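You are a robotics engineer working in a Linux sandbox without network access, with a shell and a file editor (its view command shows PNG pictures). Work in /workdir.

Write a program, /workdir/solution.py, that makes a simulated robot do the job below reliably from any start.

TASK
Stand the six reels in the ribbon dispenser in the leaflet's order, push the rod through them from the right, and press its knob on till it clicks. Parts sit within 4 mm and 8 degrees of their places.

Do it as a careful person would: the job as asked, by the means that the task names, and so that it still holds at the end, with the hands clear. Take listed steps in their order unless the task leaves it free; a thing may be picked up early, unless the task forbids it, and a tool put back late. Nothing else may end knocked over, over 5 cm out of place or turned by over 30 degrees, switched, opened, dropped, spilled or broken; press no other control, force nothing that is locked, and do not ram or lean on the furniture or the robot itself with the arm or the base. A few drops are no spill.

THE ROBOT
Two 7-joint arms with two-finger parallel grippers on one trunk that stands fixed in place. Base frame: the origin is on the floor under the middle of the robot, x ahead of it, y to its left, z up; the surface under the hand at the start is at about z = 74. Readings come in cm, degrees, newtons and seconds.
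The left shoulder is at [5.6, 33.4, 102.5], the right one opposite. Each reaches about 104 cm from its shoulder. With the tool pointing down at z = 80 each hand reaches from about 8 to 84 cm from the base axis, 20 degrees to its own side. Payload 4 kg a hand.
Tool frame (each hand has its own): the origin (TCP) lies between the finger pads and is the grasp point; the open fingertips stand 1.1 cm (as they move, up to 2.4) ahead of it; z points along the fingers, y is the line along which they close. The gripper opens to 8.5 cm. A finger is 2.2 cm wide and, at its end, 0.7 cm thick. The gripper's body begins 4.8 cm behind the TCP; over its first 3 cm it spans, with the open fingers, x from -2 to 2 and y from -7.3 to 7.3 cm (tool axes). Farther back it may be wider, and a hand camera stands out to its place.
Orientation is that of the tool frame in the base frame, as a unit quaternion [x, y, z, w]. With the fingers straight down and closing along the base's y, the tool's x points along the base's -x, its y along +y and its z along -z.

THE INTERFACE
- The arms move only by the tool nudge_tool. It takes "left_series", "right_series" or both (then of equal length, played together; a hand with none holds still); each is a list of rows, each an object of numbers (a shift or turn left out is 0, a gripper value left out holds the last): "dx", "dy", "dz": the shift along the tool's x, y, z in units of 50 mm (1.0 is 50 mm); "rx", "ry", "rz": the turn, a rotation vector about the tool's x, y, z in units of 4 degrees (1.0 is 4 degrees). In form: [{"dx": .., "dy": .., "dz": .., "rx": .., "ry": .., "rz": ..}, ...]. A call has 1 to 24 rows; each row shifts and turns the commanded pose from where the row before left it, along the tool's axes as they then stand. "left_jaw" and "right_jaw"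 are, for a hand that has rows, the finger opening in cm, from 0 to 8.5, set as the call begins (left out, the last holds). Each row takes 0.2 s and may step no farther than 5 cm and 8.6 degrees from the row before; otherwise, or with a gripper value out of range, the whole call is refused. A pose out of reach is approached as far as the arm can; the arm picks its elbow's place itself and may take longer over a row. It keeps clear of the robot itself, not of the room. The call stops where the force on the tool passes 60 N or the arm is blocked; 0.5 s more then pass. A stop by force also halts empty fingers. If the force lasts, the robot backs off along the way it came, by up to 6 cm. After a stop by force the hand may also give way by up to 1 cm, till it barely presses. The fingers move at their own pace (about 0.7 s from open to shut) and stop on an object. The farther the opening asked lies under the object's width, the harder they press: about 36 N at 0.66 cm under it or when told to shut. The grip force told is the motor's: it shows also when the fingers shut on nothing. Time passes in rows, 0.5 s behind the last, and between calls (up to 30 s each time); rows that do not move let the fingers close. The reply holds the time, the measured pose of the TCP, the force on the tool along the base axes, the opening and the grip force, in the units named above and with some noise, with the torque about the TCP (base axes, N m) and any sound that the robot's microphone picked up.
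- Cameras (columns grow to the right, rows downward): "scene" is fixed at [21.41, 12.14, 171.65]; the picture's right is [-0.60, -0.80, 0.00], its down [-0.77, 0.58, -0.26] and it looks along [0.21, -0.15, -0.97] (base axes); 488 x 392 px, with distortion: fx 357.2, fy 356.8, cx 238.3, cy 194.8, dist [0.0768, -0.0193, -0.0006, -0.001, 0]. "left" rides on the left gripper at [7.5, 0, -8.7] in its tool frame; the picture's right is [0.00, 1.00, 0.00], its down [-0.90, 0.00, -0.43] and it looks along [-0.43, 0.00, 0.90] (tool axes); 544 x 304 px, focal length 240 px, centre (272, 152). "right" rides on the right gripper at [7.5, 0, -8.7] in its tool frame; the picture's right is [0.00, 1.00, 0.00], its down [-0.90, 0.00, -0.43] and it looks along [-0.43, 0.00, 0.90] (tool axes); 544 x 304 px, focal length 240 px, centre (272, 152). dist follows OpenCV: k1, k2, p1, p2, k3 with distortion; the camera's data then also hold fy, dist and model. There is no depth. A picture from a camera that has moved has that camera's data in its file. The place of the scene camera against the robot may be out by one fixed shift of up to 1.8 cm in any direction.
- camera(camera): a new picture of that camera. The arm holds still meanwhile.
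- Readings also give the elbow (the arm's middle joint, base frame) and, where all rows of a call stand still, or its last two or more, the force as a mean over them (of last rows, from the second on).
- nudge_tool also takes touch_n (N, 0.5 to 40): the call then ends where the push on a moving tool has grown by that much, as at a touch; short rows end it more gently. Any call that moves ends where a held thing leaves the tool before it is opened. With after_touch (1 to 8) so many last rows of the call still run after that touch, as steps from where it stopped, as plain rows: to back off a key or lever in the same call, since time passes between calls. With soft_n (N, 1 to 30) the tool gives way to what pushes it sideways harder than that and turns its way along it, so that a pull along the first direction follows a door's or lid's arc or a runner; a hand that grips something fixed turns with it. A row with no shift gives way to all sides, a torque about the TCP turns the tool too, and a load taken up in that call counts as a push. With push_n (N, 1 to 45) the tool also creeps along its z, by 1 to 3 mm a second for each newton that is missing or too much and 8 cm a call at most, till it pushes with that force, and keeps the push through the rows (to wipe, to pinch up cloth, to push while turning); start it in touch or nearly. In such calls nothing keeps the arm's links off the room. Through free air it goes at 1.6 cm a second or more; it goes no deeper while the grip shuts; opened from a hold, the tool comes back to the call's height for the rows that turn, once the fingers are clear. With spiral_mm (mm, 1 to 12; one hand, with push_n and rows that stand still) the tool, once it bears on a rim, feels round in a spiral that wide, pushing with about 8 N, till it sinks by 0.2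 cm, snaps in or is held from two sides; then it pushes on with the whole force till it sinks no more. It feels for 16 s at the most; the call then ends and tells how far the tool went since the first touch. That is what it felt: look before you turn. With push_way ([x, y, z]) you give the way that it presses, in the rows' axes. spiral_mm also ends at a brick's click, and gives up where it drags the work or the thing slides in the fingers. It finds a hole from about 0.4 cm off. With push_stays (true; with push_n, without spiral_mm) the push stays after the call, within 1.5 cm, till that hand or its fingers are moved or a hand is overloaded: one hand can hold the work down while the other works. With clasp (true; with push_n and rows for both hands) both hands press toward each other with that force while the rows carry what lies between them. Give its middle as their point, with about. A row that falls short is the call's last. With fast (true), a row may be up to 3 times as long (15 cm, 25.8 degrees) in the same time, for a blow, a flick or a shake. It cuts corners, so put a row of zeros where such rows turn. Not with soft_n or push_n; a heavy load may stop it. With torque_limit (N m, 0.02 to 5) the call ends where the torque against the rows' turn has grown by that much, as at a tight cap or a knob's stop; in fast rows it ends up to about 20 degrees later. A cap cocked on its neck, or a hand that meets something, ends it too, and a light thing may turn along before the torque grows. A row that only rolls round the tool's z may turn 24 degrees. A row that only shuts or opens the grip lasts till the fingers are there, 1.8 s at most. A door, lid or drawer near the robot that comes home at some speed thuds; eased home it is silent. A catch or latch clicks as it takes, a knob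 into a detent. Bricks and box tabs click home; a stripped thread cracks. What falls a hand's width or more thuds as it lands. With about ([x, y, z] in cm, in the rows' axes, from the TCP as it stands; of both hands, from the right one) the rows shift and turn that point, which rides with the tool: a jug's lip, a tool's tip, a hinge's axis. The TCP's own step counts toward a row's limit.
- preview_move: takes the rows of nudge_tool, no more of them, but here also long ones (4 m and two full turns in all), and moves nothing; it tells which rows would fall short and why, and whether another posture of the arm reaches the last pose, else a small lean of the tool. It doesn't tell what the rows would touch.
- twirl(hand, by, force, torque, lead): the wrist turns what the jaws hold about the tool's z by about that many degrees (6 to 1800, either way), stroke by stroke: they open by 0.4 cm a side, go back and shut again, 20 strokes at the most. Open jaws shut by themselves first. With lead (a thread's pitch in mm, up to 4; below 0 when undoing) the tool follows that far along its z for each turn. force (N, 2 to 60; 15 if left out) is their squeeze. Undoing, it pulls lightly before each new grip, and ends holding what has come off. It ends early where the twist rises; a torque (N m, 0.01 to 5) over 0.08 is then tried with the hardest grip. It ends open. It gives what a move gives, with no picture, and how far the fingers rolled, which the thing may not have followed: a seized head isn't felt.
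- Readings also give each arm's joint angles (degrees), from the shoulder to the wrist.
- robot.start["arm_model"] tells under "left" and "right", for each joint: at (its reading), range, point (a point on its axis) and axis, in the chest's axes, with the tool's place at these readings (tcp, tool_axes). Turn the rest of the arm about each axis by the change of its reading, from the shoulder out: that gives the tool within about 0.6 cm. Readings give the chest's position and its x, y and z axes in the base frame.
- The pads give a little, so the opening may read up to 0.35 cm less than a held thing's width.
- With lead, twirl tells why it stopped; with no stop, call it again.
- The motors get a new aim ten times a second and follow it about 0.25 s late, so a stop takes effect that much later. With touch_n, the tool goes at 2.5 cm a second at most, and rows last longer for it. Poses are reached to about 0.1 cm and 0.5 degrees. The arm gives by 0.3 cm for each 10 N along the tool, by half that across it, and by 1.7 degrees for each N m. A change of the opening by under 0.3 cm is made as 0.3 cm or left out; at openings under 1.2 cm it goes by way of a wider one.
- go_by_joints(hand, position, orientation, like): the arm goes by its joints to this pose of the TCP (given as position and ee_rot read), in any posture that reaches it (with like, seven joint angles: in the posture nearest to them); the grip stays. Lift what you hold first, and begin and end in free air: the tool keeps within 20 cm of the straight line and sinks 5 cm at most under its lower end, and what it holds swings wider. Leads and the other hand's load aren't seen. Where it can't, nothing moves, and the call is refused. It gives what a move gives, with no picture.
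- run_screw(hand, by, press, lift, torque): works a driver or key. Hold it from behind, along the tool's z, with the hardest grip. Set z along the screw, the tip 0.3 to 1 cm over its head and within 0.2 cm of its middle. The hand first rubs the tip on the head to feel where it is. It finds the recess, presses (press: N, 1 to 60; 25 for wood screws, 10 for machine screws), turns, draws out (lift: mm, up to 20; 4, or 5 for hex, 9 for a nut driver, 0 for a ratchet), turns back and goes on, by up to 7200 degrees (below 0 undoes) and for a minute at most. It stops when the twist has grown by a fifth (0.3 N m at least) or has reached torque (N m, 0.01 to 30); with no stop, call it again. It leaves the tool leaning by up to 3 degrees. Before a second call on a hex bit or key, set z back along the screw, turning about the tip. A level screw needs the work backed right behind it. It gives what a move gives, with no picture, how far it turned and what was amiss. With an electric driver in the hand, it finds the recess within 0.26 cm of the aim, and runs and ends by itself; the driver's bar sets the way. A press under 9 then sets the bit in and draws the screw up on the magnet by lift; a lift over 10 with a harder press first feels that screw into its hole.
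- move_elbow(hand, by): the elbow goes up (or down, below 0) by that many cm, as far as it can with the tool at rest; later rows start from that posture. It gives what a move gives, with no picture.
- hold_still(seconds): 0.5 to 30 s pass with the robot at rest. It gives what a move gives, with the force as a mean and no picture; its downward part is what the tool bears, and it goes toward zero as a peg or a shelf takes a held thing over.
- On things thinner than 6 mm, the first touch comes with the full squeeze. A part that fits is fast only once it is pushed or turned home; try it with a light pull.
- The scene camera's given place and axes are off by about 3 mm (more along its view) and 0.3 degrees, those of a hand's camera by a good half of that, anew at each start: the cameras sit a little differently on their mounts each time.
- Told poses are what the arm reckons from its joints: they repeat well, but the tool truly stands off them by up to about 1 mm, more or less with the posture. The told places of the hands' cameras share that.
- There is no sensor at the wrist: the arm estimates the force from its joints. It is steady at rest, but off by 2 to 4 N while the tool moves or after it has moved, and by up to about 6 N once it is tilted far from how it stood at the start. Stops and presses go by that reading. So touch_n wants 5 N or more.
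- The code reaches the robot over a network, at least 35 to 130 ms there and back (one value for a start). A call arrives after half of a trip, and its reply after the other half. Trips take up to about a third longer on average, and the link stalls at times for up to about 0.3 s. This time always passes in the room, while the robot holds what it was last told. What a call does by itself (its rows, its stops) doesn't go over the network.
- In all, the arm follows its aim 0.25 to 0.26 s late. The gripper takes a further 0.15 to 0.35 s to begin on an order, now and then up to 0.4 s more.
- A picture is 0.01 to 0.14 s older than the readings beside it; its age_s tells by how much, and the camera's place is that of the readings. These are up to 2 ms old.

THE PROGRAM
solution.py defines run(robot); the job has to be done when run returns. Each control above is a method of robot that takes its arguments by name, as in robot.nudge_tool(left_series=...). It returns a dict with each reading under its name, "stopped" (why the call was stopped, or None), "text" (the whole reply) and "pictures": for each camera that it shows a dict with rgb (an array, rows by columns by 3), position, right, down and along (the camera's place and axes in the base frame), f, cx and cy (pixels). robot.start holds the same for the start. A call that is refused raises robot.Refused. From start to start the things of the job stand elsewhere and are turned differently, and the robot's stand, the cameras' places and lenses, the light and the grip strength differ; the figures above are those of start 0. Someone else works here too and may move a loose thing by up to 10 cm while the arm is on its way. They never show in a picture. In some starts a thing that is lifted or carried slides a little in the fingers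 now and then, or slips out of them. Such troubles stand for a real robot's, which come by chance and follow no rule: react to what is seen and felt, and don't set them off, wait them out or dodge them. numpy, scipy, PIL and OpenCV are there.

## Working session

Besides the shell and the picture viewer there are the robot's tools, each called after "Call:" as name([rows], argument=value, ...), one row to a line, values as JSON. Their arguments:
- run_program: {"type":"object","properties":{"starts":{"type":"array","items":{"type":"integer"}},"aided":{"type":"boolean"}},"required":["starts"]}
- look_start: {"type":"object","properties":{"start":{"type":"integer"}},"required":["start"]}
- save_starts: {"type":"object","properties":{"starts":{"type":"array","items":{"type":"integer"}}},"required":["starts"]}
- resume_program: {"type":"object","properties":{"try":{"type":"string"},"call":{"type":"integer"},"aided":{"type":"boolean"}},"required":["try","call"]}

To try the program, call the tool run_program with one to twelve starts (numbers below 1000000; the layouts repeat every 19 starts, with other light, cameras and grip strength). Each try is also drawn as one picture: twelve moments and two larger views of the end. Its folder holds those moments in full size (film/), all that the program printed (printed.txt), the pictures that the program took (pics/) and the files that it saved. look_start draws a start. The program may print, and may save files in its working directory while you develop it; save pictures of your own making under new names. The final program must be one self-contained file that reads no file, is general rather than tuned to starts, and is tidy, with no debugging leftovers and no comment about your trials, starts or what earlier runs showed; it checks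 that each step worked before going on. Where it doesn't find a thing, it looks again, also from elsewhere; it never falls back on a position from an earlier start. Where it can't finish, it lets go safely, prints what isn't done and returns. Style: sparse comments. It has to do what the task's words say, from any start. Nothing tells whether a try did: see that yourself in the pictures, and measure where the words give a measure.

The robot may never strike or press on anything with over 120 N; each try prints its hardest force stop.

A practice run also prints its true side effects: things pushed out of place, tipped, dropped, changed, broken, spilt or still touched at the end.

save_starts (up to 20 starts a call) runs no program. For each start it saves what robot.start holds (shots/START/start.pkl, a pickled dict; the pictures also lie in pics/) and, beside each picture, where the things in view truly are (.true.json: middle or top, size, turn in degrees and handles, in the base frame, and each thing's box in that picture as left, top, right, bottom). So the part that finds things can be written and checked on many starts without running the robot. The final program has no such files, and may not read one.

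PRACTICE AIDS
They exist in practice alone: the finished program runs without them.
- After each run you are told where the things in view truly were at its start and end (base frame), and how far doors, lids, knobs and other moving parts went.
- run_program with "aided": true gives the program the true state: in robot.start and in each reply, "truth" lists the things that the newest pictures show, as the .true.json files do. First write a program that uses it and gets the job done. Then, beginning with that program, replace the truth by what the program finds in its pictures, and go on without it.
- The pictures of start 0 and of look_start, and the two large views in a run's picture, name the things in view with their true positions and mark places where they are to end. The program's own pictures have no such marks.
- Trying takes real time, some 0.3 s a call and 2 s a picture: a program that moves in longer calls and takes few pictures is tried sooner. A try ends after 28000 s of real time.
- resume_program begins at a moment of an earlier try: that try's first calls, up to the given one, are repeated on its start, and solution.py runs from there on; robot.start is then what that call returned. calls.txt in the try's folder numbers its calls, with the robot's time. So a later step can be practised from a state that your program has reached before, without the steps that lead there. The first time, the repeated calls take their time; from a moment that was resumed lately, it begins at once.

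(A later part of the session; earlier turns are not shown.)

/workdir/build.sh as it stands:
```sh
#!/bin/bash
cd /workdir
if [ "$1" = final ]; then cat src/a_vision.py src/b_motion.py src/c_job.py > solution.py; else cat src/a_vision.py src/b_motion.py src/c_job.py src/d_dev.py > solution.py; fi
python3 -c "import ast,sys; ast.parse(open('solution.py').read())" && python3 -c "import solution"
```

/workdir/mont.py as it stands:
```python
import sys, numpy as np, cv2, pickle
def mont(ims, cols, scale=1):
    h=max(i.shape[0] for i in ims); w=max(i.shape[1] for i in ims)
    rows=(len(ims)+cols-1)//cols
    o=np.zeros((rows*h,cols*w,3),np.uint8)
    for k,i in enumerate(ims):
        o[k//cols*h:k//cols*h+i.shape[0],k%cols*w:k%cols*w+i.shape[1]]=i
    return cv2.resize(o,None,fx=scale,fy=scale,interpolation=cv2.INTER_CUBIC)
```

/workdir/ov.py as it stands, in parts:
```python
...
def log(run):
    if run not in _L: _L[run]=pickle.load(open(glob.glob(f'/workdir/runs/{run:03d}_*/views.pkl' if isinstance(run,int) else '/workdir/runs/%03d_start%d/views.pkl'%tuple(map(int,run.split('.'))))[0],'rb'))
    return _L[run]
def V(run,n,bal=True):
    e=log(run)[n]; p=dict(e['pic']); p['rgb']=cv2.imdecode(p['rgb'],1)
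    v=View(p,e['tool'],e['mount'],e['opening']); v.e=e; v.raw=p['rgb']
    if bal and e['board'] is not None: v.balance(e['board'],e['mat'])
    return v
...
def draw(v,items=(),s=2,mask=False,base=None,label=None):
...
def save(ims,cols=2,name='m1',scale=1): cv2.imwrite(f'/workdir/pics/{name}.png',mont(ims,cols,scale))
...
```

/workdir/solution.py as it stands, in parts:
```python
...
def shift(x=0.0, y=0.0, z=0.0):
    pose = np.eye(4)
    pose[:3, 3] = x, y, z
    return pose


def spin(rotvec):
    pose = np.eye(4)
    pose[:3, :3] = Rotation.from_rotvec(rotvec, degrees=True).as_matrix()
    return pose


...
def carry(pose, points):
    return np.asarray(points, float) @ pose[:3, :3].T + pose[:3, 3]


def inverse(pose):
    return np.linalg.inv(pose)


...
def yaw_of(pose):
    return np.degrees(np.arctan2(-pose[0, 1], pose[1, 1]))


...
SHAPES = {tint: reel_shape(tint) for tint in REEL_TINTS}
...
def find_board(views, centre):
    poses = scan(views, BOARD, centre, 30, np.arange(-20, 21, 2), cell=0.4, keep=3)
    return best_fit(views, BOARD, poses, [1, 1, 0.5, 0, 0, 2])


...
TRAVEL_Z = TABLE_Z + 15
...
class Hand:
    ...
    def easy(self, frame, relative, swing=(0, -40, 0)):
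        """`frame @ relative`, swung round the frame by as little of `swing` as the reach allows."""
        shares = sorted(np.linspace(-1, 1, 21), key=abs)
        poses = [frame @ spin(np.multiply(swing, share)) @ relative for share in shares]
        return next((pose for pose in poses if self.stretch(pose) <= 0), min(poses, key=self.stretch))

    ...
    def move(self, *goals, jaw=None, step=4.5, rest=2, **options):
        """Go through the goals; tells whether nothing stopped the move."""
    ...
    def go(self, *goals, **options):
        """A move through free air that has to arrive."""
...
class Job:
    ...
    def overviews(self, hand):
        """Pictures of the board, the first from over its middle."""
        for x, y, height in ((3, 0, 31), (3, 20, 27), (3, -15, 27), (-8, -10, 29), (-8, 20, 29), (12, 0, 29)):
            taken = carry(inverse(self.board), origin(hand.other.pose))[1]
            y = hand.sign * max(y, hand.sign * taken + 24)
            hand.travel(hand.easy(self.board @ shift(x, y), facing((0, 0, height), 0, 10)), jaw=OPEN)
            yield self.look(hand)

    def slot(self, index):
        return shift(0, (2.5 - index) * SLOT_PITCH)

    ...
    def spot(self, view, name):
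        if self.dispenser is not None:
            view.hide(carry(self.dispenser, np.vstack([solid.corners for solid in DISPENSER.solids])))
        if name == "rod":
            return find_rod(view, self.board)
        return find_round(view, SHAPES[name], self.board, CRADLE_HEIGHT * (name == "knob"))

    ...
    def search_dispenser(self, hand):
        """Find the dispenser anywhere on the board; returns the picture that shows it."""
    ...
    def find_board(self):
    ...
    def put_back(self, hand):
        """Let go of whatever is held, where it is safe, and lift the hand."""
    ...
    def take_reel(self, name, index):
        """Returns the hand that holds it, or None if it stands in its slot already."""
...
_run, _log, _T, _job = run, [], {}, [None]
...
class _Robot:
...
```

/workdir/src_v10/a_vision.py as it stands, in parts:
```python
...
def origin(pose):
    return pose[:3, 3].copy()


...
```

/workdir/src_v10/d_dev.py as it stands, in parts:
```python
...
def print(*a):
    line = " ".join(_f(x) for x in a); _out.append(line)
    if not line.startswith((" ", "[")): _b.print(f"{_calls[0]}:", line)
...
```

```bash
cd /workdir && awk '/stand_reel 2/{f=1} f' runs/060_start260/log.txt | head -24 | cut -c1-260; ls runs/060_start260/film; python3 - <<'E'
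from ov import *
L=log('60.260')
for n,e in enumerate(L[12:32],12):
    t=[v for k,v in e['truth'].items() if 'yellow' in k][0]; print(n,e['call'],e['side'],origin(e['tool']),t['centre'],t['tilt'])
E
```

```text
[54] stand_reel 2
   spot v14 yellow [ 27.07 -32.69  77.19] yaw -5.2 rise 0.0 TRUE [26.8, -32.5, 77.3] -3.0 90
[56] take right yellow
   set_jaw 1.20 2.00 18.70
      !60 ['stopped in row 7 (right hand): the held thing left the tool; the commanded pose is now the measured one'] [-2.8, 6.3, 0.4, 104.9, 0.3, 68.6, 93.2] [-9.1, 23.0, -37.3, 116.9, 12.2, 51.9, 140.3]
Setback: the yellow reel has slipped out of the right hand.
[60] put_back left
[61] put_back right
[62] search_dispenser right
   find_dispenser (v15) ([47.25 -2.42 78.39] yaw -3.4 rise 0.0, 0.89) TRUE [47.1, -2.4, 77.3] -93.0 0
   spot v15 white None TRUE [47.5, 6.1, 78.4] 177.0 90
   spot v15 brown [ 27.61 -22.19  77.19] yaw -2.7 rise 0.0 TRUE [27.4, -22.2, 77.3] -3.0 90
   spot v15 pink [29.13  7.12 77.19] yaw -0.8 rise -0.0 TRUE [28.9, 7.0, 77.3] -3.0 90
   spot v15 purple [29.41 12.25 77.19] yaw 1.6 rise 0.0 TRUE [29.2, 12.2, 77.3] -3.0 90
   spot v15 teal None TRUE [47.4, 2.7, 78.5] -5.0 90
   spot v15 yellow None TRUE [86.1, -32.8, 76.7] -5.0 90
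   spot v15 knob [37.15 12.32 75.59] yaw 32.8 rise 90.0 TRUE [36.9, 12.1, 76.2] 157.0 93
   spot v15 rod [36.65  1.44 75.94] yaw -3.1 rise 0.4 TRUE [35.7, -12.4, 76.6] 177.0 90
[64] straighten
   follow_dispenser (v16) ([47.19 -2.29 78.39] yaw -3.2 rise 0.0, 0.90) TRUE [47.1, -2.4, 77.3] -93.0 0
   follow_dispenser (v17) ([47.18 -2.33 78.39] yaw -3.2 rise 0.0, 0.84) TRUE [47.1, -2.4, 77.3] -93.0 0
   filled v17 white 1.00
   filled v17 teal 1.00
[68] stand_reel 2
00_0s.png
01_19s.png
02_42s.png
03_61s.png
04_80s.png
05_101s.png
06_123s.png
07_145s.png
08_172s.png
09_202s.png
10_240s.png
11_264s.png
12 48 right [47.49  2.79 88.23] [26.8, -32.5, 77.3] 90
13 54 right [47.72  7.77 88.41] [26.8, -32.5, 77.3] 90
14 56 right [ 28.25 -32.53  86.71] [26.8, -32.5, 77.3] 90
15 64 right [ 40.65  -8.25 105.47] [86.1, -32.8, 76.7] 90
16 66 right [44.08 -2.23 89.95] [86.1, -32.8, 76.7] 90
17 68 right [46.02 -2.21 91.3 ] [86.1, -32.8, 76.7] 90
18 70 right [46.02 -2.21 91.32] [86.1, -32.8, 76.7] 90
19 72 right [47.6   4.36 88.33] [86.1, -32.8, 76.7] 90
20 74 right [47.38  0.95 88.38] [86.1, -32.8, 76.7] 90
21 76 right [47.2  -2.47 88.37] [86.1, -32.8, 76.7] 90
22 78 right [46.98 -5.87 88.38] [86.1, -32.8, 76.7] 90
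23 80 right [ 40.66  -8.25 105.47] [86.1, -32.8, 76.7] 90
24 82 right [ 39.61 -28.22 101.49] [86.1, -32.8, 76.7] 90
25 84 right [ 41.51   6.73 101.41] [86.1, -32.8, 76.7] 90
26 86 right [ 30.24   2.26 103.44] [86.1, -32.8, 76.7] 90
27 88 right [ 28.65 -27.7  103.46] [86.1, -32.8, 76.7] 90
28 90 right [ 49.59  -8.77 103.42] [86.1, -32.8, 76.7] 90
29 94 right [ 40.66  -8.3  105.48] [86.1, -32.8, 76.7] 90
30 96 right [44.14 -2.19 89.96] [86.1, -32.8, 76.7] 90
31 98 right [45.98 -2.26 91.36] [86.1, -32.8, 76.7] 90
```

View /workdir/runs/060_start260/film.png

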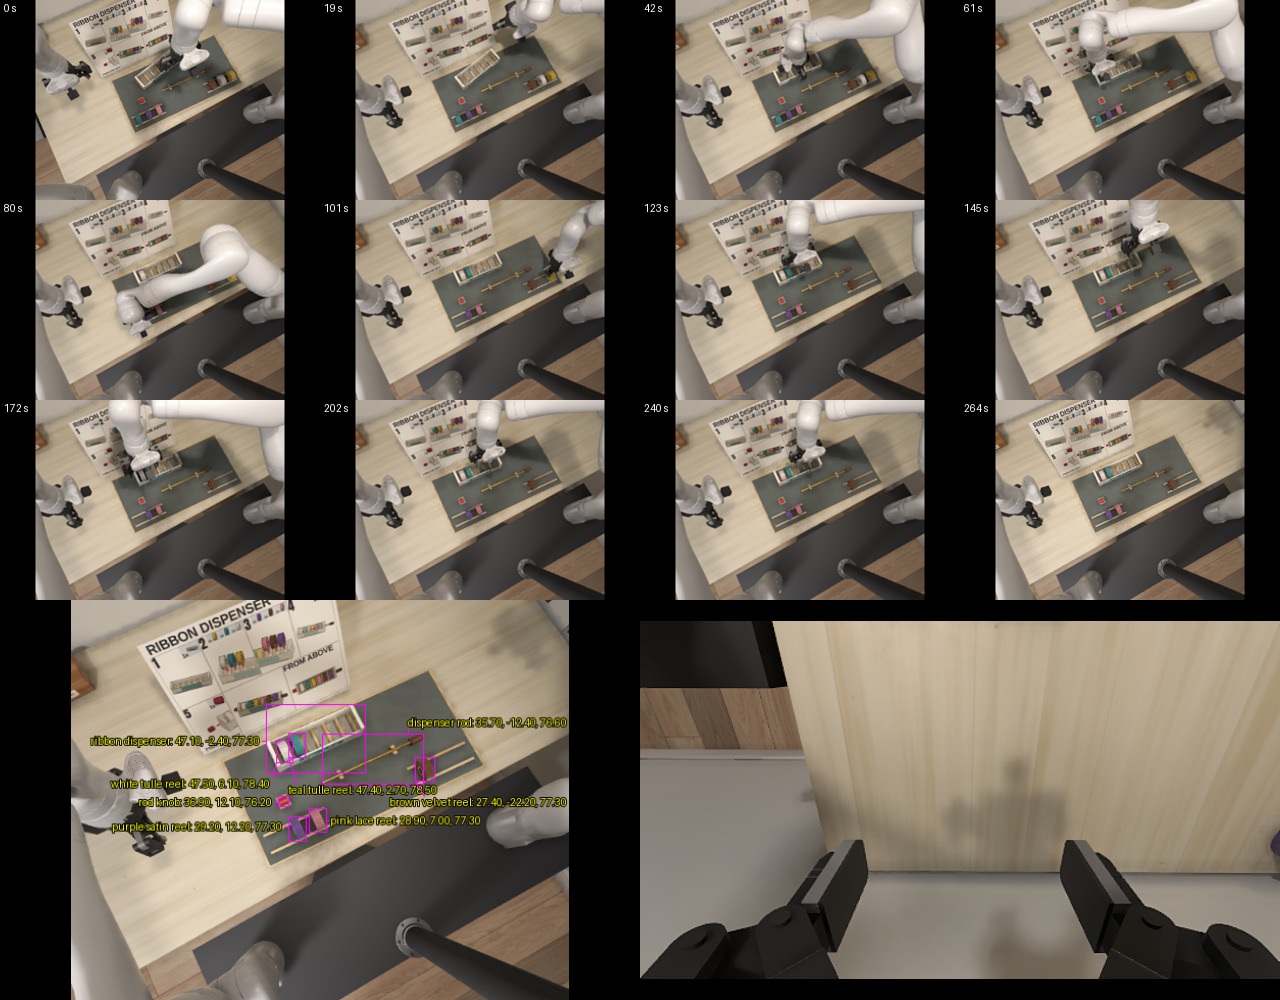

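```bash
cd /workdir && sed -n 56,66p runs/060_start260/calls.txt; python3 - <<'E'
from ov import *
ims=[draw(V('60.260',n),s=1.4,label=n) for n in (15,24,28)]
ims.append(cv2.resize(cv2.imread('runs/060_start260/film/11_264s.png'),ims[0].shape[1::-1]))
save(ims,2)
print(sorted(log('60.260')[-1]['truth']))
E
grep -h "DROP\|slipped" runs/0[3-6]*/log.txt | grep slipped | sort | uniq -c; ls -d runs/0[3-6]* | wc -l
```

```text
56 95.3 s camera
57 97.1 s nudge_tool
58 99.7 s nudge_tool
59 100.8 s nudge_tool
60 102.7 s nudge_tool
61 103.9 s nudge_tool
62 105.0 s nudge_tool
63 108.4 s nudge_tool
64 108.5 s camera
65 113.3 s nudge_tool
66 113.3 s camera
['brown velvet reel', 'dispenser leaflet', 'dispenser rod', 'pink lace reel', 'purple satin reel', 'reel project board', 'ribbon dispenser', 'rod knob', 'teal tulle reel', 'white tulle reel', 'yellow satin reel']
      4 Setback: the brown has slipped out of the right hand.
      1 Setback: the brown reel has slipped out of the right hand.
      3 Setback: the dispenser has slipped out of the right hand.
      1 Setback: the knob has slipped out of the left hand.
      5 Setback: the pink has slipped out of the right hand.
      5 Setback: the purple has slipped out of the right hand.
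      5 Setback: the teal has slipped out of the right hand.
      1 Setback: the teal reel has slipped out of the right hand.
      8 Setback: the white has slipped out of the right hand.
      7 Setback: the yellow has slipped out of the right hand.
      3 Setback: the yellow reel has slipped out of the right hand.
140
```

View /workdir/pics/m1.png

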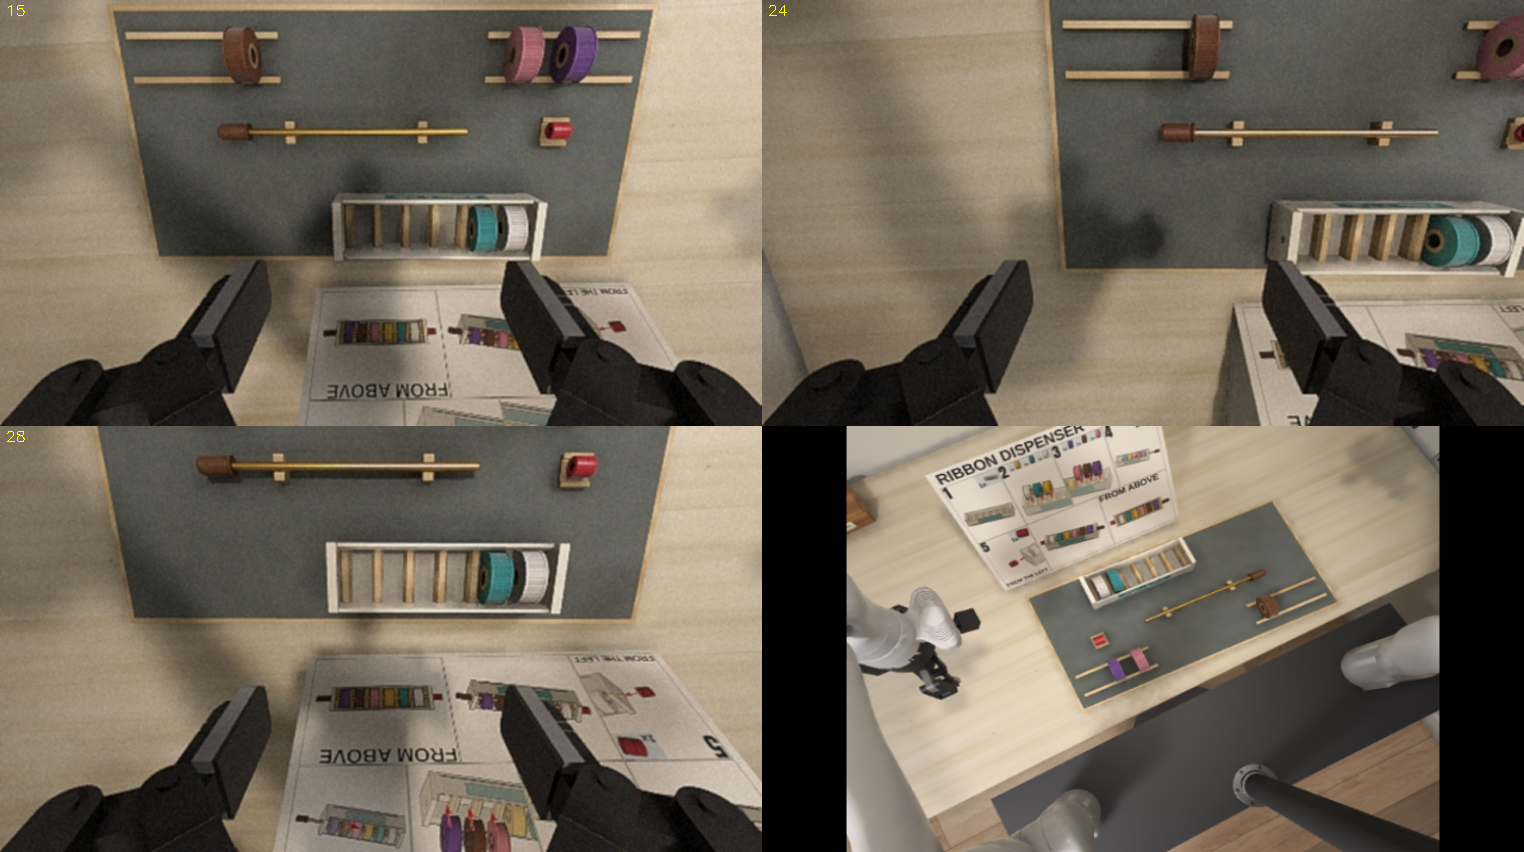

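```bash
cd /workdir && cat > src/x_roll.py <<'E'

def run(robot):
    job = Job(_Robot(robot)); job.find_board(); job.order = ["white", "teal", "yellow", "pink", "brown", "purple"]
    view = job.search_dispenser(job.right); job.seen = {n: job.spot(view, n) for n in SHAPES}
    rng = np.random.default_rng(int(abs(job.board[0, 3]) * 1e4) % 100000)
    if abs(yaw_of(inverse(job.board) @ job.dispenser)) > 90: job.dispenser = job.dispenser @ spin(Z * 180)
    for index, name in enumerate(job.order):
        mode = MODES[rng.integers(len(MODES))]
        try:
            hand = job.take_reel(name, index)
            goal = hand.easy(shift(0, 0, 7) @ job.dispenser @ job.slot(index), inverse(hand.grip))
            lifted = [shift(0, 0, max(0, TRAVEL_Z - p[2, 3])) @ p for p in (hand.aim, goal)]
            hand.go(lifted[0])
            step = {"fast": 4.5, "slow": 2, "L": 4.5, "Lslow": 2.5}[mode]
            way = [lifted[1]]
            if mode[0] == "L":
                axis = job.board[:3, 0]; way.insert(0, shift(*axis * (axis @ (origin(lifted[0]) - origin(lifted[1])))) @ lifted[1])
            path = hand.path(way, step, 7.5); share = rng.uniform(0, 0.6); k = int(share * len(path))
            if k: hand.move(*path[1:k + 1], step=5, rest=0)
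            at = carry(inverse(job.board), origin(hand.held)); hand.load = None
            hand.move(*path[k + 1:k + 6], jaw=3.2, step=5, rest=0)
            robot.hold_still(seconds=6)
            for key in [k for k in _T if name in k]: del _T[key]
            next(job.overviews(hand)); job.rig.robot.camera(camera="scene")
            t = [v for k, v in _T.items() if name in k]
            _b.print(mode, name, "at", at[:2].round(), "end", (carry(inverse(job.board), t[0]["centre"]).round(), t[0]["tilt"]) if t else "GONE")
        except Trouble as e:
            _b.print(name, e); job.put_back(job.right); job.put_back(job.left)
MODES = ["fast", "slow", "L"]
E
./build.sh && cat src/x_roll.py >> solution.py
```

```text
(no output)
```

Call:
run_program(starts=[271,272,273,274,275,276,277,278,279,280], aided=true)

```text
start 271: the program ran to its end; ended at 178 s after 85 calls; force stops 0; side effects: none; picture: runs/061_start271/film.png
truly, at the start (base frame, cm): ribbon dispenser middle [48.7, 6.2, 77.3], turned 94.0 degrees; white tulle reel middle [28.7, -24.1, 77.3], turned -2.0 degrees; teal tulle reel middle [30.0, 20.6, 77.3], turned -2.0 degrees; yellow satin reel middle [28.5, -29.3, 77.3], turned -2.0 degrees; pink lace reel middle [29.7, 10.3, 77.3], turned -2.0 degrees; brown velvet reel middle [28.8, -18.9, 77.3], turned -2.0 degrees; purple satin reel middle [29.8, 15.4, 77.3], turned -2.0 degrees; dispenser rod middle [36.9, -9.0, 76.6], turned 178.0 degrees; rod knob middle [37.5, 15.5, 76.2], turned 158.0 degrees; reel project board middle [38.6, -4.6, 75.3], turned -92.0 degrees; dispenser leaflet middle [70.2, -8.8, 87.3], turned -101.0 degrees
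truly, at the end (base frame, cm): ribbon dispenser middle [48.7, 6.2, 77.3], turned 94.0 degrees; white tulle reel middle [42.3, -6.2, 75.6], turned -9.0 degrees; teal tulle reel middle [41.3, 10.4, 75.6], turned -118.0 degrees; yellow satin reel middle [29.7, 0.9, 77.3], turned -177.0 degrees; pink lace reel middle [29.0, 8.8, 76.3], turned 95.0 degrees; brown velvet reel middle [31.8, -21.4, 76.2], turned -70.0 degrees; purple satin reel middle [27.5, 9.9, 80.0], turned -178.0 degrees; dispenser rod middle [36.9, -9.0, 76.6], turned 178.0 degrees; rod knob middle [37.5, 15.5, 76.2], turned 158.0 degrees; reel project board middle [38.6, -4.6, 75.3], turned -92.0 degrees; dispenser leaflet middle [70.2, -8.8, 87.3], turned -101.0 degrees
slow white at [1. 2.] end (array([ 4., -1.,  1.]), 0)
slow teal at [ 1. 20.] end (array([ 2., 15.,  1.]), 0)
L yellow at [-9.  0.] end (array([-9.,  5.,  3.]), 90)
L pink at [-9. 15.] end (array([-10.,  13.,   2.]), 180)
slow brown at [ -8. -13.] end (array([ -6., -17.,   2.]), 13)
L purple at [-10.  20.] end (array([-12.,  14.,   5.]), 90)

start 272: the program ran to its end; ended at 182 s after 90 calls; force stops 0; side effects: reel pink on the floor; picture: runs/061_start272/film.png
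truly, at the start (base frame, cm): ribbon dispenser middle [56.2, -6.8, 77.3], turned 78.0 degrees; white tulle reel middle [39.8, -24.0, 77.3], turned 0.0 degrees; teal tulle reel middle [39.4, 20.8, 77.3], turned 0.0 degrees; yellow satin reel middle [39.8, -29.2, 77.3], turned 0.0 degrees; pink lace reel middle [39.5, 10.4, 77.3], turned 0.0 degrees; brown velvet reel middle [39.7, -18.8, 77.3], turned 0.0 degrees; purple satin reel middle [39.4, 15.6, 77.3], turned 0.0 degrees; dispenser rod middle [47.4, -8.5, 76.6], turned -180.0 degrees; rod knob middle [47.2, 15.9, 76.2], turned 160.0 degrees; reel project board middle [49.0, -4.1, 75.3], turned -90.0 degrees; dispenser leaflet middle [81.3, -3.6, 87.3], turned -78.0 degrees
truly, at the end (base frame, cm): ribbon dispenser middle [56.2, -6.8, 77.3], turned 78.0 degrees; white tulle reel middle [44.1, -16.7, 76.0], turned 65.0 degrees; teal tulle reel middle [45.4, 21.2, 75.6], turned 5.0 degrees; yellow satin reel middle [52.4, -72.3, 76.7], turned -89.0 degrees; pink lace reel middle [-7.4, -53.3, 2.7], turned -126.0 degrees; brown velvet reel middle [47.3, -19.8, 78.4], turned -94.0 degrees; purple satin reel middle [39.7, -12.3, 75.6], turned 47.0 degrees; dispenser rod middle [47.5, -8.6, 76.6], turned -179.0 degrees; rod knob middle [47.2, 15.9, 76.2], turned 160.0 degrees; reel project board middle [49.0, -4.1, 75.3], turned -90.0 degrees; dispenser leaflet middle [81.3, -3.6, 87.3], turned -78.0 degrees
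fast white at [ -9. -21.] end (array([ -4., -13.,   3.]), 161)
slow teal at [-8. 23.] end (array([-4., 25.,  1.]), 180)
slow yellow at [ -4. -17.] end (array([  3., -69.,   2.]), 90)
L pink at [-10.  -4.] end (array([-57., -49., -72.]), 90)
fast brown at [ -6. -13.] end (array([ -2., -16.,   4.]), 13)
L purple at [-10.  -7.] end (array([-9., -9.,  1.]), 180)

start 273: the program ran to its end; ended at 177 s after 91 calls; force stops 0; side effects: reel brown on the floor; picture: runs/061_start273/film.png
truly, at the start (base frame, cm): ribbon dispenser middle [75.5, -11.8, 77.3], turned -99.0 degrees; white tulle reel middle [56.6, -37.2, 77.3], turned 1.0 degrees; teal tulle reel middle [56.2, 7.6, 77.3], turned 1.0 degrees; yellow satin reel middle [56.7, -42.4, 77.3], turned 1.0 degrees; pink lace reel middle [56.3, -2.8, 77.3], turned 1.0 degrees; brown velvet reel middle [56.6, -32.0, 77.3], turned 1.0 degrees; purple satin reel middle [56.3, 2.4, 77.3], turned 1.0 degrees; dispenser rod middle [64.3, -21.8, 76.6], turned -179.0 degrees; rod knob middle [64.0, 2.7, 76.2], turned 160.0 degrees; reel project board middle [65.8, -17.4, 75.3], turned -89.0 degrees
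truly, at the end (base frame, cm): ribbon dispenser middle [75.5, -11.8, 77.3], turned -99.0 degrees; white tulle reel middle [61.2, -28.1, 76.7], turned 42.0 degrees; teal tulle reel middle [83.5, 13.1, 75.0], turned -71.0 degrees; yellow satin reel middle [61.1, -35.2, 77.3], turned 1.0 degrees; pink lace reel middle [67.9, -13.2, 76.6], turned -91.0 degrees; brown velvet reel middle [87.3, 255.8, 2.7], turned -36.0 degrees; purple satin reel middle [56.4, -17.9, 75.6], turned -96.0 degrees; dispenser rod middle [64.4, -21.8, 76.6], turned 0.0 degrees; rod knob middle [64.0, 2.7, 76.2], turned 160.0 degrees; reel project board middle [65.8, -17.4, 75.3], turned -89.0 degrees; dispenser leaflet middle [95.0, -12.0, 87.3], turned -89.0 degrees
fast white at [ -7. -16.] end (array([ -5., -11.,   2.]), 153)
fast teal at [-9. 25.] end (array([18., 30.,  0.]), 180)
slow yellow at [ -6. -20.] end (array([ -5., -18.,   3.]), 90)
slow pink at [-1. 10.] end (array([2., 4., 2.]), 24)
L brown at [ -9. -14.] end (array([ 24., 273., -72.]), 90)
L purple at [-9.  9.] end (array([-10.,  -0.,   1.]), 0)

start 274: the program ran to its end; ended at 171 s after 86 calls; force stops 0; side effects: none; picture: runs/061_start274/film.png
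truly, at the start (base frame, cm): ribbon dispenser middle [56.1, 0.0, 77.3], turned 83.0 degrees; white tulle reel middle [40.1, -30.6, 77.3], turned 3.0 degrees; teal tulle reel middle [38.0, 14.1, 77.3], turned 3.0 degrees; yellow satin reel middle [40.4, -35.8, 77.3], turned 3.0 degrees; pink lace reel middle [38.5, 3.7, 77.3], turned 3.0 degrees; brown velvet reel middle [39.9, -25.4, 77.3], turned 3.0 degrees; purple satin reel middle [38.3, 8.9, 77.3], turned 3.0 degrees; dispenser rod middle [47.2, -14.9, 76.6], turned -177.0 degrees; rod knob middle [46.0, 9.5, 76.2], turned 162.0 degrees; reel project board middle [48.5, -10.4, 75.3], turned -87.0 degrees; dispenser leaflet middle [77.7, -0.3, 87.3], turned -94.0 degrees
truly, at the end (base frame, cm): ribbon dispenser middle [56.1, 0.0, 77.3], turned 83.0 degrees; white tulle reel middle [49.1, 6.7, 76.1], turned -144.0 degrees; teal tulle reel middle [42.5, 11.1, 77.3], turned -1.0 degrees; yellow satin reel middle [44.2, -19.0, 77.3], turned -146.0 degrees; pink lace reel middle [38.9, 2.9, 76.3], turned 73.0 degrees; brown velvet reel middle [65.3, -11.9, 76.9], turned 18.0 degrees; purple satin reel middle [40.4, -10.0, 77.3], turned -3.0 degrees; dispenser rod middle [47.2, -14.9, 76.6], turned -177.0 degrees; rod knob middle [46.2, 9.8, 76.2], turned 6.0 degrees; reel project board middle [48.5, -10.4, 75.3], turned -87.0 degrees; dispenser leaflet middle [77.7, -0.3, 87.3], turned -94.0 degrees
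fast white at [ 0. -0.] end (array([ 1., 17.,  2.]), 13)
fast teal at [-9. 25.] end (array([-5., 22.,  3.]), 90)
fast yellow at [ -6. -18.] end (array([-6., -9.,  3.]), 90)
L pink at [-9. 12.] end (array([-9., 14.,  2.]), 180)
slow brown at [ -7. -11.] end (array([17., -2.,  2.]), 103)
L purple at [-9.  5.] end (array([-8.,  1.,  3.]), 90)

start 275: the program ran to its end; ended at 164 s after 85 calls; force stops 0; side effects: none; picture: runs/061_start275/film.png
truly, at the start (base frame, cm): ribbon dispenser middle [63.7, -5.3, 77.3], turned -89.0 degrees; white tulle reel middle [42.4, -35.5, 77.3], turned -3.0 degrees; teal tulle reel middle [44.8, 9.3, 77.3], turned -3.0 degrees; yellow satin reel middle [42.2, -40.7, 77.3], turned -3.0 degrees; pink lace reel middle [44.2, -1.1, 77.3], turned -3.0 degrees; brown velvet reel middle [42.7, -30.3, 77.3], turned -3.0 degrees; purple satin reel middle [44.5, 4.1, 77.3], turned -3.0 degrees; dispenser rod middle [51.0, -20.5, 76.6], turned 177.0 degrees; rod knob middle [52.2, 3.9, 76.2], turned 157.0 degrees; reel project board middle [52.8, -16.2, 75.3], turned -93.0 degrees
truly, at the end (base frame, cm): ribbon dispenser middle [63.7, -5.3, 77.3], turned -89.0 degrees; white tulle reel middle [57.2, -9.6, 77.2], turned 3.0 degrees; teal tulle reel middle [48.5, -6.1, 75.6], turned 55.0 degrees; yellow satin reel middle [55.3, -12.7, 77.3], turned 171.0 degrees; pink lace reel middle [55.4, 1.9, 76.2], turned -32.0 degrees; brown velvet reel middle [43.4, -18.1, 77.3], turned 3.0 degrees; purple satin reel middle [63.8, -12.7, 78.8], turned 51.0 degrees; dispenser rod middle [51.0, -20.5, 76.6], turned 177.0 degrees; rod knob middle [52.1, 4.0, 76.2], turned 153.0 degrees; reel project board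 middle [52.8, -16.2, 75.3], turned -93.0 degrees; dispenser leaflet middle [84.1, -14.8, 87.3], turned -94.0 degrees
slow white at [2. 3.] end (array([4., 7., 3.]), 90)
fast teal at [-2. 21.] end (array([-4., 10.,  2.]), 26)
fast yellow at [ 2. -2.] end (array([2., 3., 3.]), 90)
slow pink at [-4. 13.] end (array([ 2., 18.,  2.]), 167)
L brown at [-9. -7.] end (array([-9., -3.,  3.]), 90)
fast purple at [ 1. 11.] end (array([11.,  4.,  4.]), 38)

start 276: the program ran to its end; ended at 186 s after 90 calls; force stops 0; side effects: reel white on the floor; picture: runs/061_start276/film.png
truly, at the start (base frame, cm): ribbon dispenser middle [54.3, 1.4, 77.3], turned 86.0 degrees; white tulle reel middle [34.6, -31.2, 77.3], turned 2.0 degrees; teal tulle reel middle [32.6, 13.5, 77.3], turned 2.0 degrees; yellow satin reel middle [34.8, -36.4, 77.3], turned 2.0 degrees; pink lace reel middle [33.1, 3.2, 77.3], turned 2.0 degrees; brown velvet reel middle [34.4, -26.0, 77.3], turned 2.0 degrees; purple satin reel middle [32.9, 8.4, 77.3], turned 2.0 degrees; dispenser rod middle [41.7, -15.5, 76.6], turned -178.0 degrees; rod knob middle [40.6, 8.9, 76.2], turned 162.0 degrees; reel project board middle [43.1, -11.0, 75.3], turned -88.0 degrees; dispenser leaflet middle [75.4, -1.4, 87.3], turned -92.0 degrees
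truly, at the end (base frame, cm): ribbon dispenser middle [54.3, 1.4, 77.3], turned 86.0 degrees; white tulle reel middle [24.4, -38.5, 1.0], turned 100.0 degrees; teal tulle reel middle [40.3, 5.8, 76.9], turned 97.0 degrees; yellow satin reel middle [34.0, -19.1, 77.3], turned 173.0 degrees; pink lace reel middle [47.9, 0.8, 77.2], turned -5.0 degrees; brown velvet reel middle [50.8, -12.2, 77.3], turned 3.0 degrees; purple satin reel middle [33.0, -9.7, 75.6], turned -95.0 degrees; dispenser rod middle [41.7, -15.5, 76.6], turned -178.0 degrees; rod knob middle [41.1, 9.0, 76.2], turned 8.0 degrees; reel project board middle [43.1, -11.0, 75.3], turned -88.0 degrees; dispenser leaflet middle [75.4, -1.4, 87.3], turned -92.0 degrees
slow white at [ -5. -11.] end (array([-20., -27., -73.]), 0)
L teal at [-9. 21.] end (array([-2., 17.,  2.]), 34)
L yellow at [ -9. -12.] end (array([-9., -8.,  3.]), 90)
fast pink at [-1. 13.] end (array([ 5., 12.,  3.]), 90)
fast brown at [-1. -5.] end (array([ 8., -1.,  3.]), 90)
L purple at [-9. 12.] end (array([-10.,   2.,   1.]), 0)

start 277: the program ran to its end; ended at 161 s after 84 calls; force stops 0; side effects: none; picture: runs/061_start277/film.png
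truly, at the start (base frame, cm): ribbon dispenser middle [46.5, -12.5, 77.3], turned -89.0 degrees; white tulle reel middle [28.3, -36.0, 77.3], turned 1.0 degrees; teal tulle reel middle [27.9, 8.8, 77.3], turned 1.0 degrees; yellow satin reel middle [28.4, -41.2, 77.3], turned 1.0 degrees; pink lace reel middle [28.0, -1.6, 77.3], turned 1.0 degrees; brown velvet reel middle [28.3, -30.8, 77.3], turned 1.0 degrees; purple satin reel middle [27.9, 3.6, 77.3], turned 1.0 degrees; dispenser rod middle [36.0, -20.5, 76.6], turned -179.0 degrees; rod knob middle [35.6, 3.9, 76.2], turned 160.0 degrees; dispenser leaflet middle [66.9, -16.2, 87.3], turned -98.0 degrees; reel project board middle [37.5, -16.1, 75.3], turned -89.0 degrees
truly, at the end (base frame, cm): ribbon dispenser middle [46.5, -12.5, 77.3], turned -89.0 degrees; white tulle reel middle [40.4, -15.5, 75.6], turned 48.0 degrees; teal tulle reel middle [36.9, 2.5, 76.4], turned 106.0 degrees; yellow satin reel middle [43.3, -33.9, 75.6], turned -126.0 degrees; pink lace reel middle [38.9, -5.8, 75.6], turned 149.0 degrees; brown velvet reel middle [32.9, -20.4, 75.6], turned 161.0 degrees; purple satin reel middle [40.3, -9.1, 77.5], turned 14.0 degrees; dispenser rod middle [36.0, -20.5, 76.6], turned -180.0 degrees; rod knob middle [35.7, 7.5, 75.7], turned 63.0 degrees; reel project board middle [37.5, -16.1, 75.3], turned -89.0 degrees; dispenser leaflet middle [66.9, -16.2, 87.3], turned -98.0 degrees
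slow white at [-2. -6.] end (array([3., 1., 1.]), 180)
L teal at [-9. 21.] end (array([-0., 19.,  2.]), 18)
fast yellow at [ -9. -25.] end (array([  5., -18.,   1.]), 180)
slow pink at [-2.  9.] end (array([ 1., 10.,  1.]), 180)
slow brown at [ -5. -11.] end (array([-5., -4.,  1.]), 180)
slow purple at [-1.  9.] end (array([3., 7., 3.]), 118)

start 278: the program ran to its end; ended at 149 s after 81 calls; force stops 0; side effects: none; picture: runs/061_start278/film.png
truly, at the start (base frame, cm): ribbon dispenser middle [57.1, -9.7, 77.3], turned -91.0 degrees; white tulle reel middle [38.1, -32.5, 77.3], turned -1.0 degrees; teal tulle reel middle [39.3, 12.3, 77.3], turned -1.0 degrees; yellow satin reel middle [38.0, -37.7, 77.3], turned -1.0 degrees; pink lace reel middle [39.0, 1.9, 77.3], turned -1.0 degrees; brown velvet reel middle [38.3, -27.3, 77.3], turned -1.0 degrees; purple satin reel middle [39.1, 7.1, 77.3], turned -1.0 degrees; dispenser rod middle [46.3, -17.3, 76.6], turned 179.0 degrees; rod knob middle [46.8, 7.1, 76.2], turned 158.0 degrees; reel project board middle [48.0, -12.9, 75.3], turned -91.0 degrees
truly, at the end (base frame, cm): ribbon dispenser middle [57.1, -9.7, 77.3], turned -91.0 degrees; white tulle reel middle [40.3, -5.3, 77.2], turned 22.0 degrees; teal tulle reel middle [43.5, 8.9, 77.3], turned 2.0 degrees; yellow satin reel middle [42.6, -30.4, 77.3], turned -2.0 degrees; pink lace reel middle [45.0, -2.2, 77.2], turned -1.0 degrees; brown velvet reel middle [41.2, -9.2, 75.6], turned 61.0 degrees; purple satin reel middle [38.9, -0.5, 77.3], turned -4.0 degrees; dispenser rod middle [46.4, -17.3, 76.6], turned 179.0 degrees; rod knob middle [47.2, 7.1, 76.2], turned 19.0 degrees; reel project board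 middle [48.0, -12.9, 75.3], turned -91.0 degrees; dispenser leaflet middle [81.0, -7.4, 87.3], turned -107.0 degrees
L white at [-9.  4.] end (array([-9.,  7.,  3.]), 90)
fast teal at [-9. 25.] end (array([-5., 22.,  3.]), 93)
slow yellow at [ -6. -20.] end (array([ -5., -18.,   3.]), 90)
slow pink at [-5. 11.] end (array([-3., 11.,  3.]), 90)
L brown at [-9. -6.] end (array([-7.,  4.,  1.]), 180)
purple the purple reel has slipped out of the right hand

start 279: the program ran to its end; ended at 163 s after 86 calls; force stops 0; side effects: reel purple is still touched; picture: runs/061_start279/film.png
truly, at the start (base frame, cm): ribbon dispenser middle [47.1, -2.3, 77.3], turned -79.0 degrees; white tulle reel middle [27.1, -27.3, 77.3], turned -3.0 degrees; teal tulle reel middle [29.5, 17.4, 77.3], turned -3.0 degrees; yellow satin reel middle [26.8, -32.5, 77.3], turned -3.0 degrees; pink lace reel middle [28.9, 7.0, 77.3], turned -3.0 degrees; brown velvet reel middle [27.4, -22.2, 77.3], turned -3.0 degrees; purple satin reel middle [29.2, 12.2, 77.3], turned -3.0 degrees; dispenser rod middle [35.7, -12.4, 76.6], turned 177.0 degrees; rod knob middle [36.9, 12.1, 76.2], turned 157.0 degrees; reel project board middle [37.5, -8.1, 75.3], turned -93.0 degrees; dispenser leaflet middle [66.3, 2.7, 87.3], turned -92.0 degrees
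truly, at the end (base frame, cm): ribbon dispenser middle [47.1, -2.3, 77.3], turned -79.0 degrees; white tulle reel middle [39.3, -1.7, 77.3], turned 177.0 degrees; teal tulle reel middle [35.9, 7.0, 75.6], turned 15.0 degrees; yellow satin reel middle [53.8, -18.3, 76.7], turned 5.0 degrees; pink lace reel middle [29.0, -8.2, 75.6], turned -75.0 degrees; brown velvet reel middle [28.0, -9.0, 79.2], turned -170.0 degrees; purple satin reel middle [-0.3, 19.3, 76.6], turned 167.0 degrees; dispenser rod middle [35.7, -12.4, 76.6], turned 177.0 degrees; rod knob middle [36.9, 12.1, 76.2], turned 162.0 degrees; reel project board middle [37.5, -8.1, 75.3], turned -93.0 degrees; dispenser leaflet middle [66.3, 2.7, 87.3], turned -92.0 degrees
fast white at [-0. -1.] end (array([1., 7., 3.]), 90)
slow teal at [-3. 20.] end (array([-2., 15.,  1.]), 0)
slow yellow at [ -3. -13.] end (array([17., -9.,  2.]), 90)
L pink at [-9.  8.] end (array([-9., -0.,  1.]), 0)
L brown at [-9. -7.] end (array([-9., -1.,  5.]), 90)
slow purple at [-8. 18.] end (array([-39.,  25.,   2.]), 90)

start 280: the program ran to its end; ended at 160 s after 85 calls; force stops 0; side effects: reel brown on the floor; picture: runs/061_start280/film.png
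truly, at the start (base frame, cm): ribbon dispenser middle [56.0, -11.1, 77.3], turned -90.0 degrees; white tulle reel middle [37.8, -34.5, 77.3], turned 0.0 degrees; teal tulle reel middle [37.6, 10.3, 77.3], turned 0.0 degrees; yellow satin reel middle [37.8, -39.7, 77.3], turned 0.0 degrees; pink lace reel middle [37.6, -0.1, 77.3], turned 0.0 degrees; brown velvet reel middle [37.7, -29.3, 77.3], turned 0.0 degrees; purple satin reel middle [37.6, 5.1, 77.3], turned 0.0 degrees; dispenser rod middle [45.5, -19.1, 76.6], turned -180.0 degrees; rod knob middle [45.3, 5.4, 76.2], turned 160.0 degrees; reel project board middle [47.1, -14.7, 75.3], turned -90.0 degrees; dispenser leaflet middle [79.1, -8.7, 87.3], turned -95.0 degrees
truly, at the end (base frame, cm): ribbon dispenser middle [56.0, -11.1, 77.3], turned -90.0 degrees; white tulle reel middle [37.9, -24.1, 77.3], turned 1.0 degrees; teal tulle reel middle [41.6, -6.0, 77.3], turned 180.0 degrees; yellow satin reel middle [41.8, -33.9, 76.0], turned -117.0 degrees; pink lace reel middle [37.9, -9.4, 77.3], turned -2.0 degrees; brown velvet reel middle [75.9, -76.8, 2.6], turned 141.0 degrees; purple satin reel middle [49.9, -10.8, 77.3], turned 1.0 degrees; dispenser rod middle [45.5, -19.1, 76.6], turned 180.0 degrees; rod knob middle [45.3, 5.4, 76.2], turned 160.0 degrees; reel project board middle [47.1, -14.7, 75.3], turned -90.0 degrees; dispenser leaflet middle [79.1, -8.7, 87.3], turned -95.0 degrees
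L white at [ -9. -16.] end (array([-9., -9.,  3.]), 90)
L teal at [-9.  9.] end (array([-5.,  9.,  3.]), 90)
slow yellow at [ -5. -18.] end (array([ -5., -19.,   2.]), 10)
L pink at [-9. 10.] end (array([-9.,  5.,  3.]), 90)
L brown at [-10.  -6.] end (array([ 29., -62., -72.]), 90)
slow purple at [1. 6.] end (array([3., 4., 3.]), 90)
```

```bash
cd /workdir && ls && ls src && wc -l src/* && cat build.sh
```

```text
base.py
build.sh
cams.npy
colstat.py
e1.py
e10.py
e11.py
e12.py
e13.py
e14.py
e15.py
e16.py
e17.py
e18.py
e19.py
e2.py
e20.py
e21.py
e22.py
e23.py
e3.py
e4.py
e5.py
e6.py
e7.py
e8.py
e9.py
ed.py
meas.py
meas2.py
meas3.py
meas4.py
mont.py
moves.py
off.py
ov.py
pics
plan.py
runs
shots
slides.py
solution.py
src
src_v1
src_v10
src_v2
src_v3
src_v4
src_v5
src_v6
src_v7
src_v8
src_v9
start0
t1.py
t10.py
t11.py
t12.py
t13.py
t14.py
t15.py
t16.py
t17.py
t18.py
t19.py
t2.py
t20.py
t21.py
t22.py
t23.py
t24.py
t25.py
t26.py
t27.py
t28.py
t29.py
t3.py
t30.py
t31.py
t32.py
t33.py
t34.py
t35.py
t36.py
t37.py
t38.py
t39.py
t4.py
t40.py
t41.py
t42.py
t5.py
t6.py
t7.py
t8.py
t9.py
tomo.py
tomo2.py
zoom.py
a_vision.py
b_motion.py
c_job.py
d_dev.py
x_knob.py
x_probe.py
x_rod.py
x_roll.py
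  599 src/a_vision.py
  212 src/b_motion.py
  706 src/c_job.py
  130 src/d_dev.py
   39 src/x_knob.py
   20 src/x_probe.py
   70 src/x_rod.py
   29 src/x_roll.py
 1805 total
#!/bin/bash
cd /workdir
if [ "$1" = final ]; then cat src/a_vision.py src/b_motion.py src/c_job.py > solution.py; else cat src/a_vision.py src/b_motion.py src/c_job.py src/d_dev.py > solution.py; fi
python3 -c "import ast,sys; ast.parse(open('solution.py').read())" && python3 -c "import solution"
```

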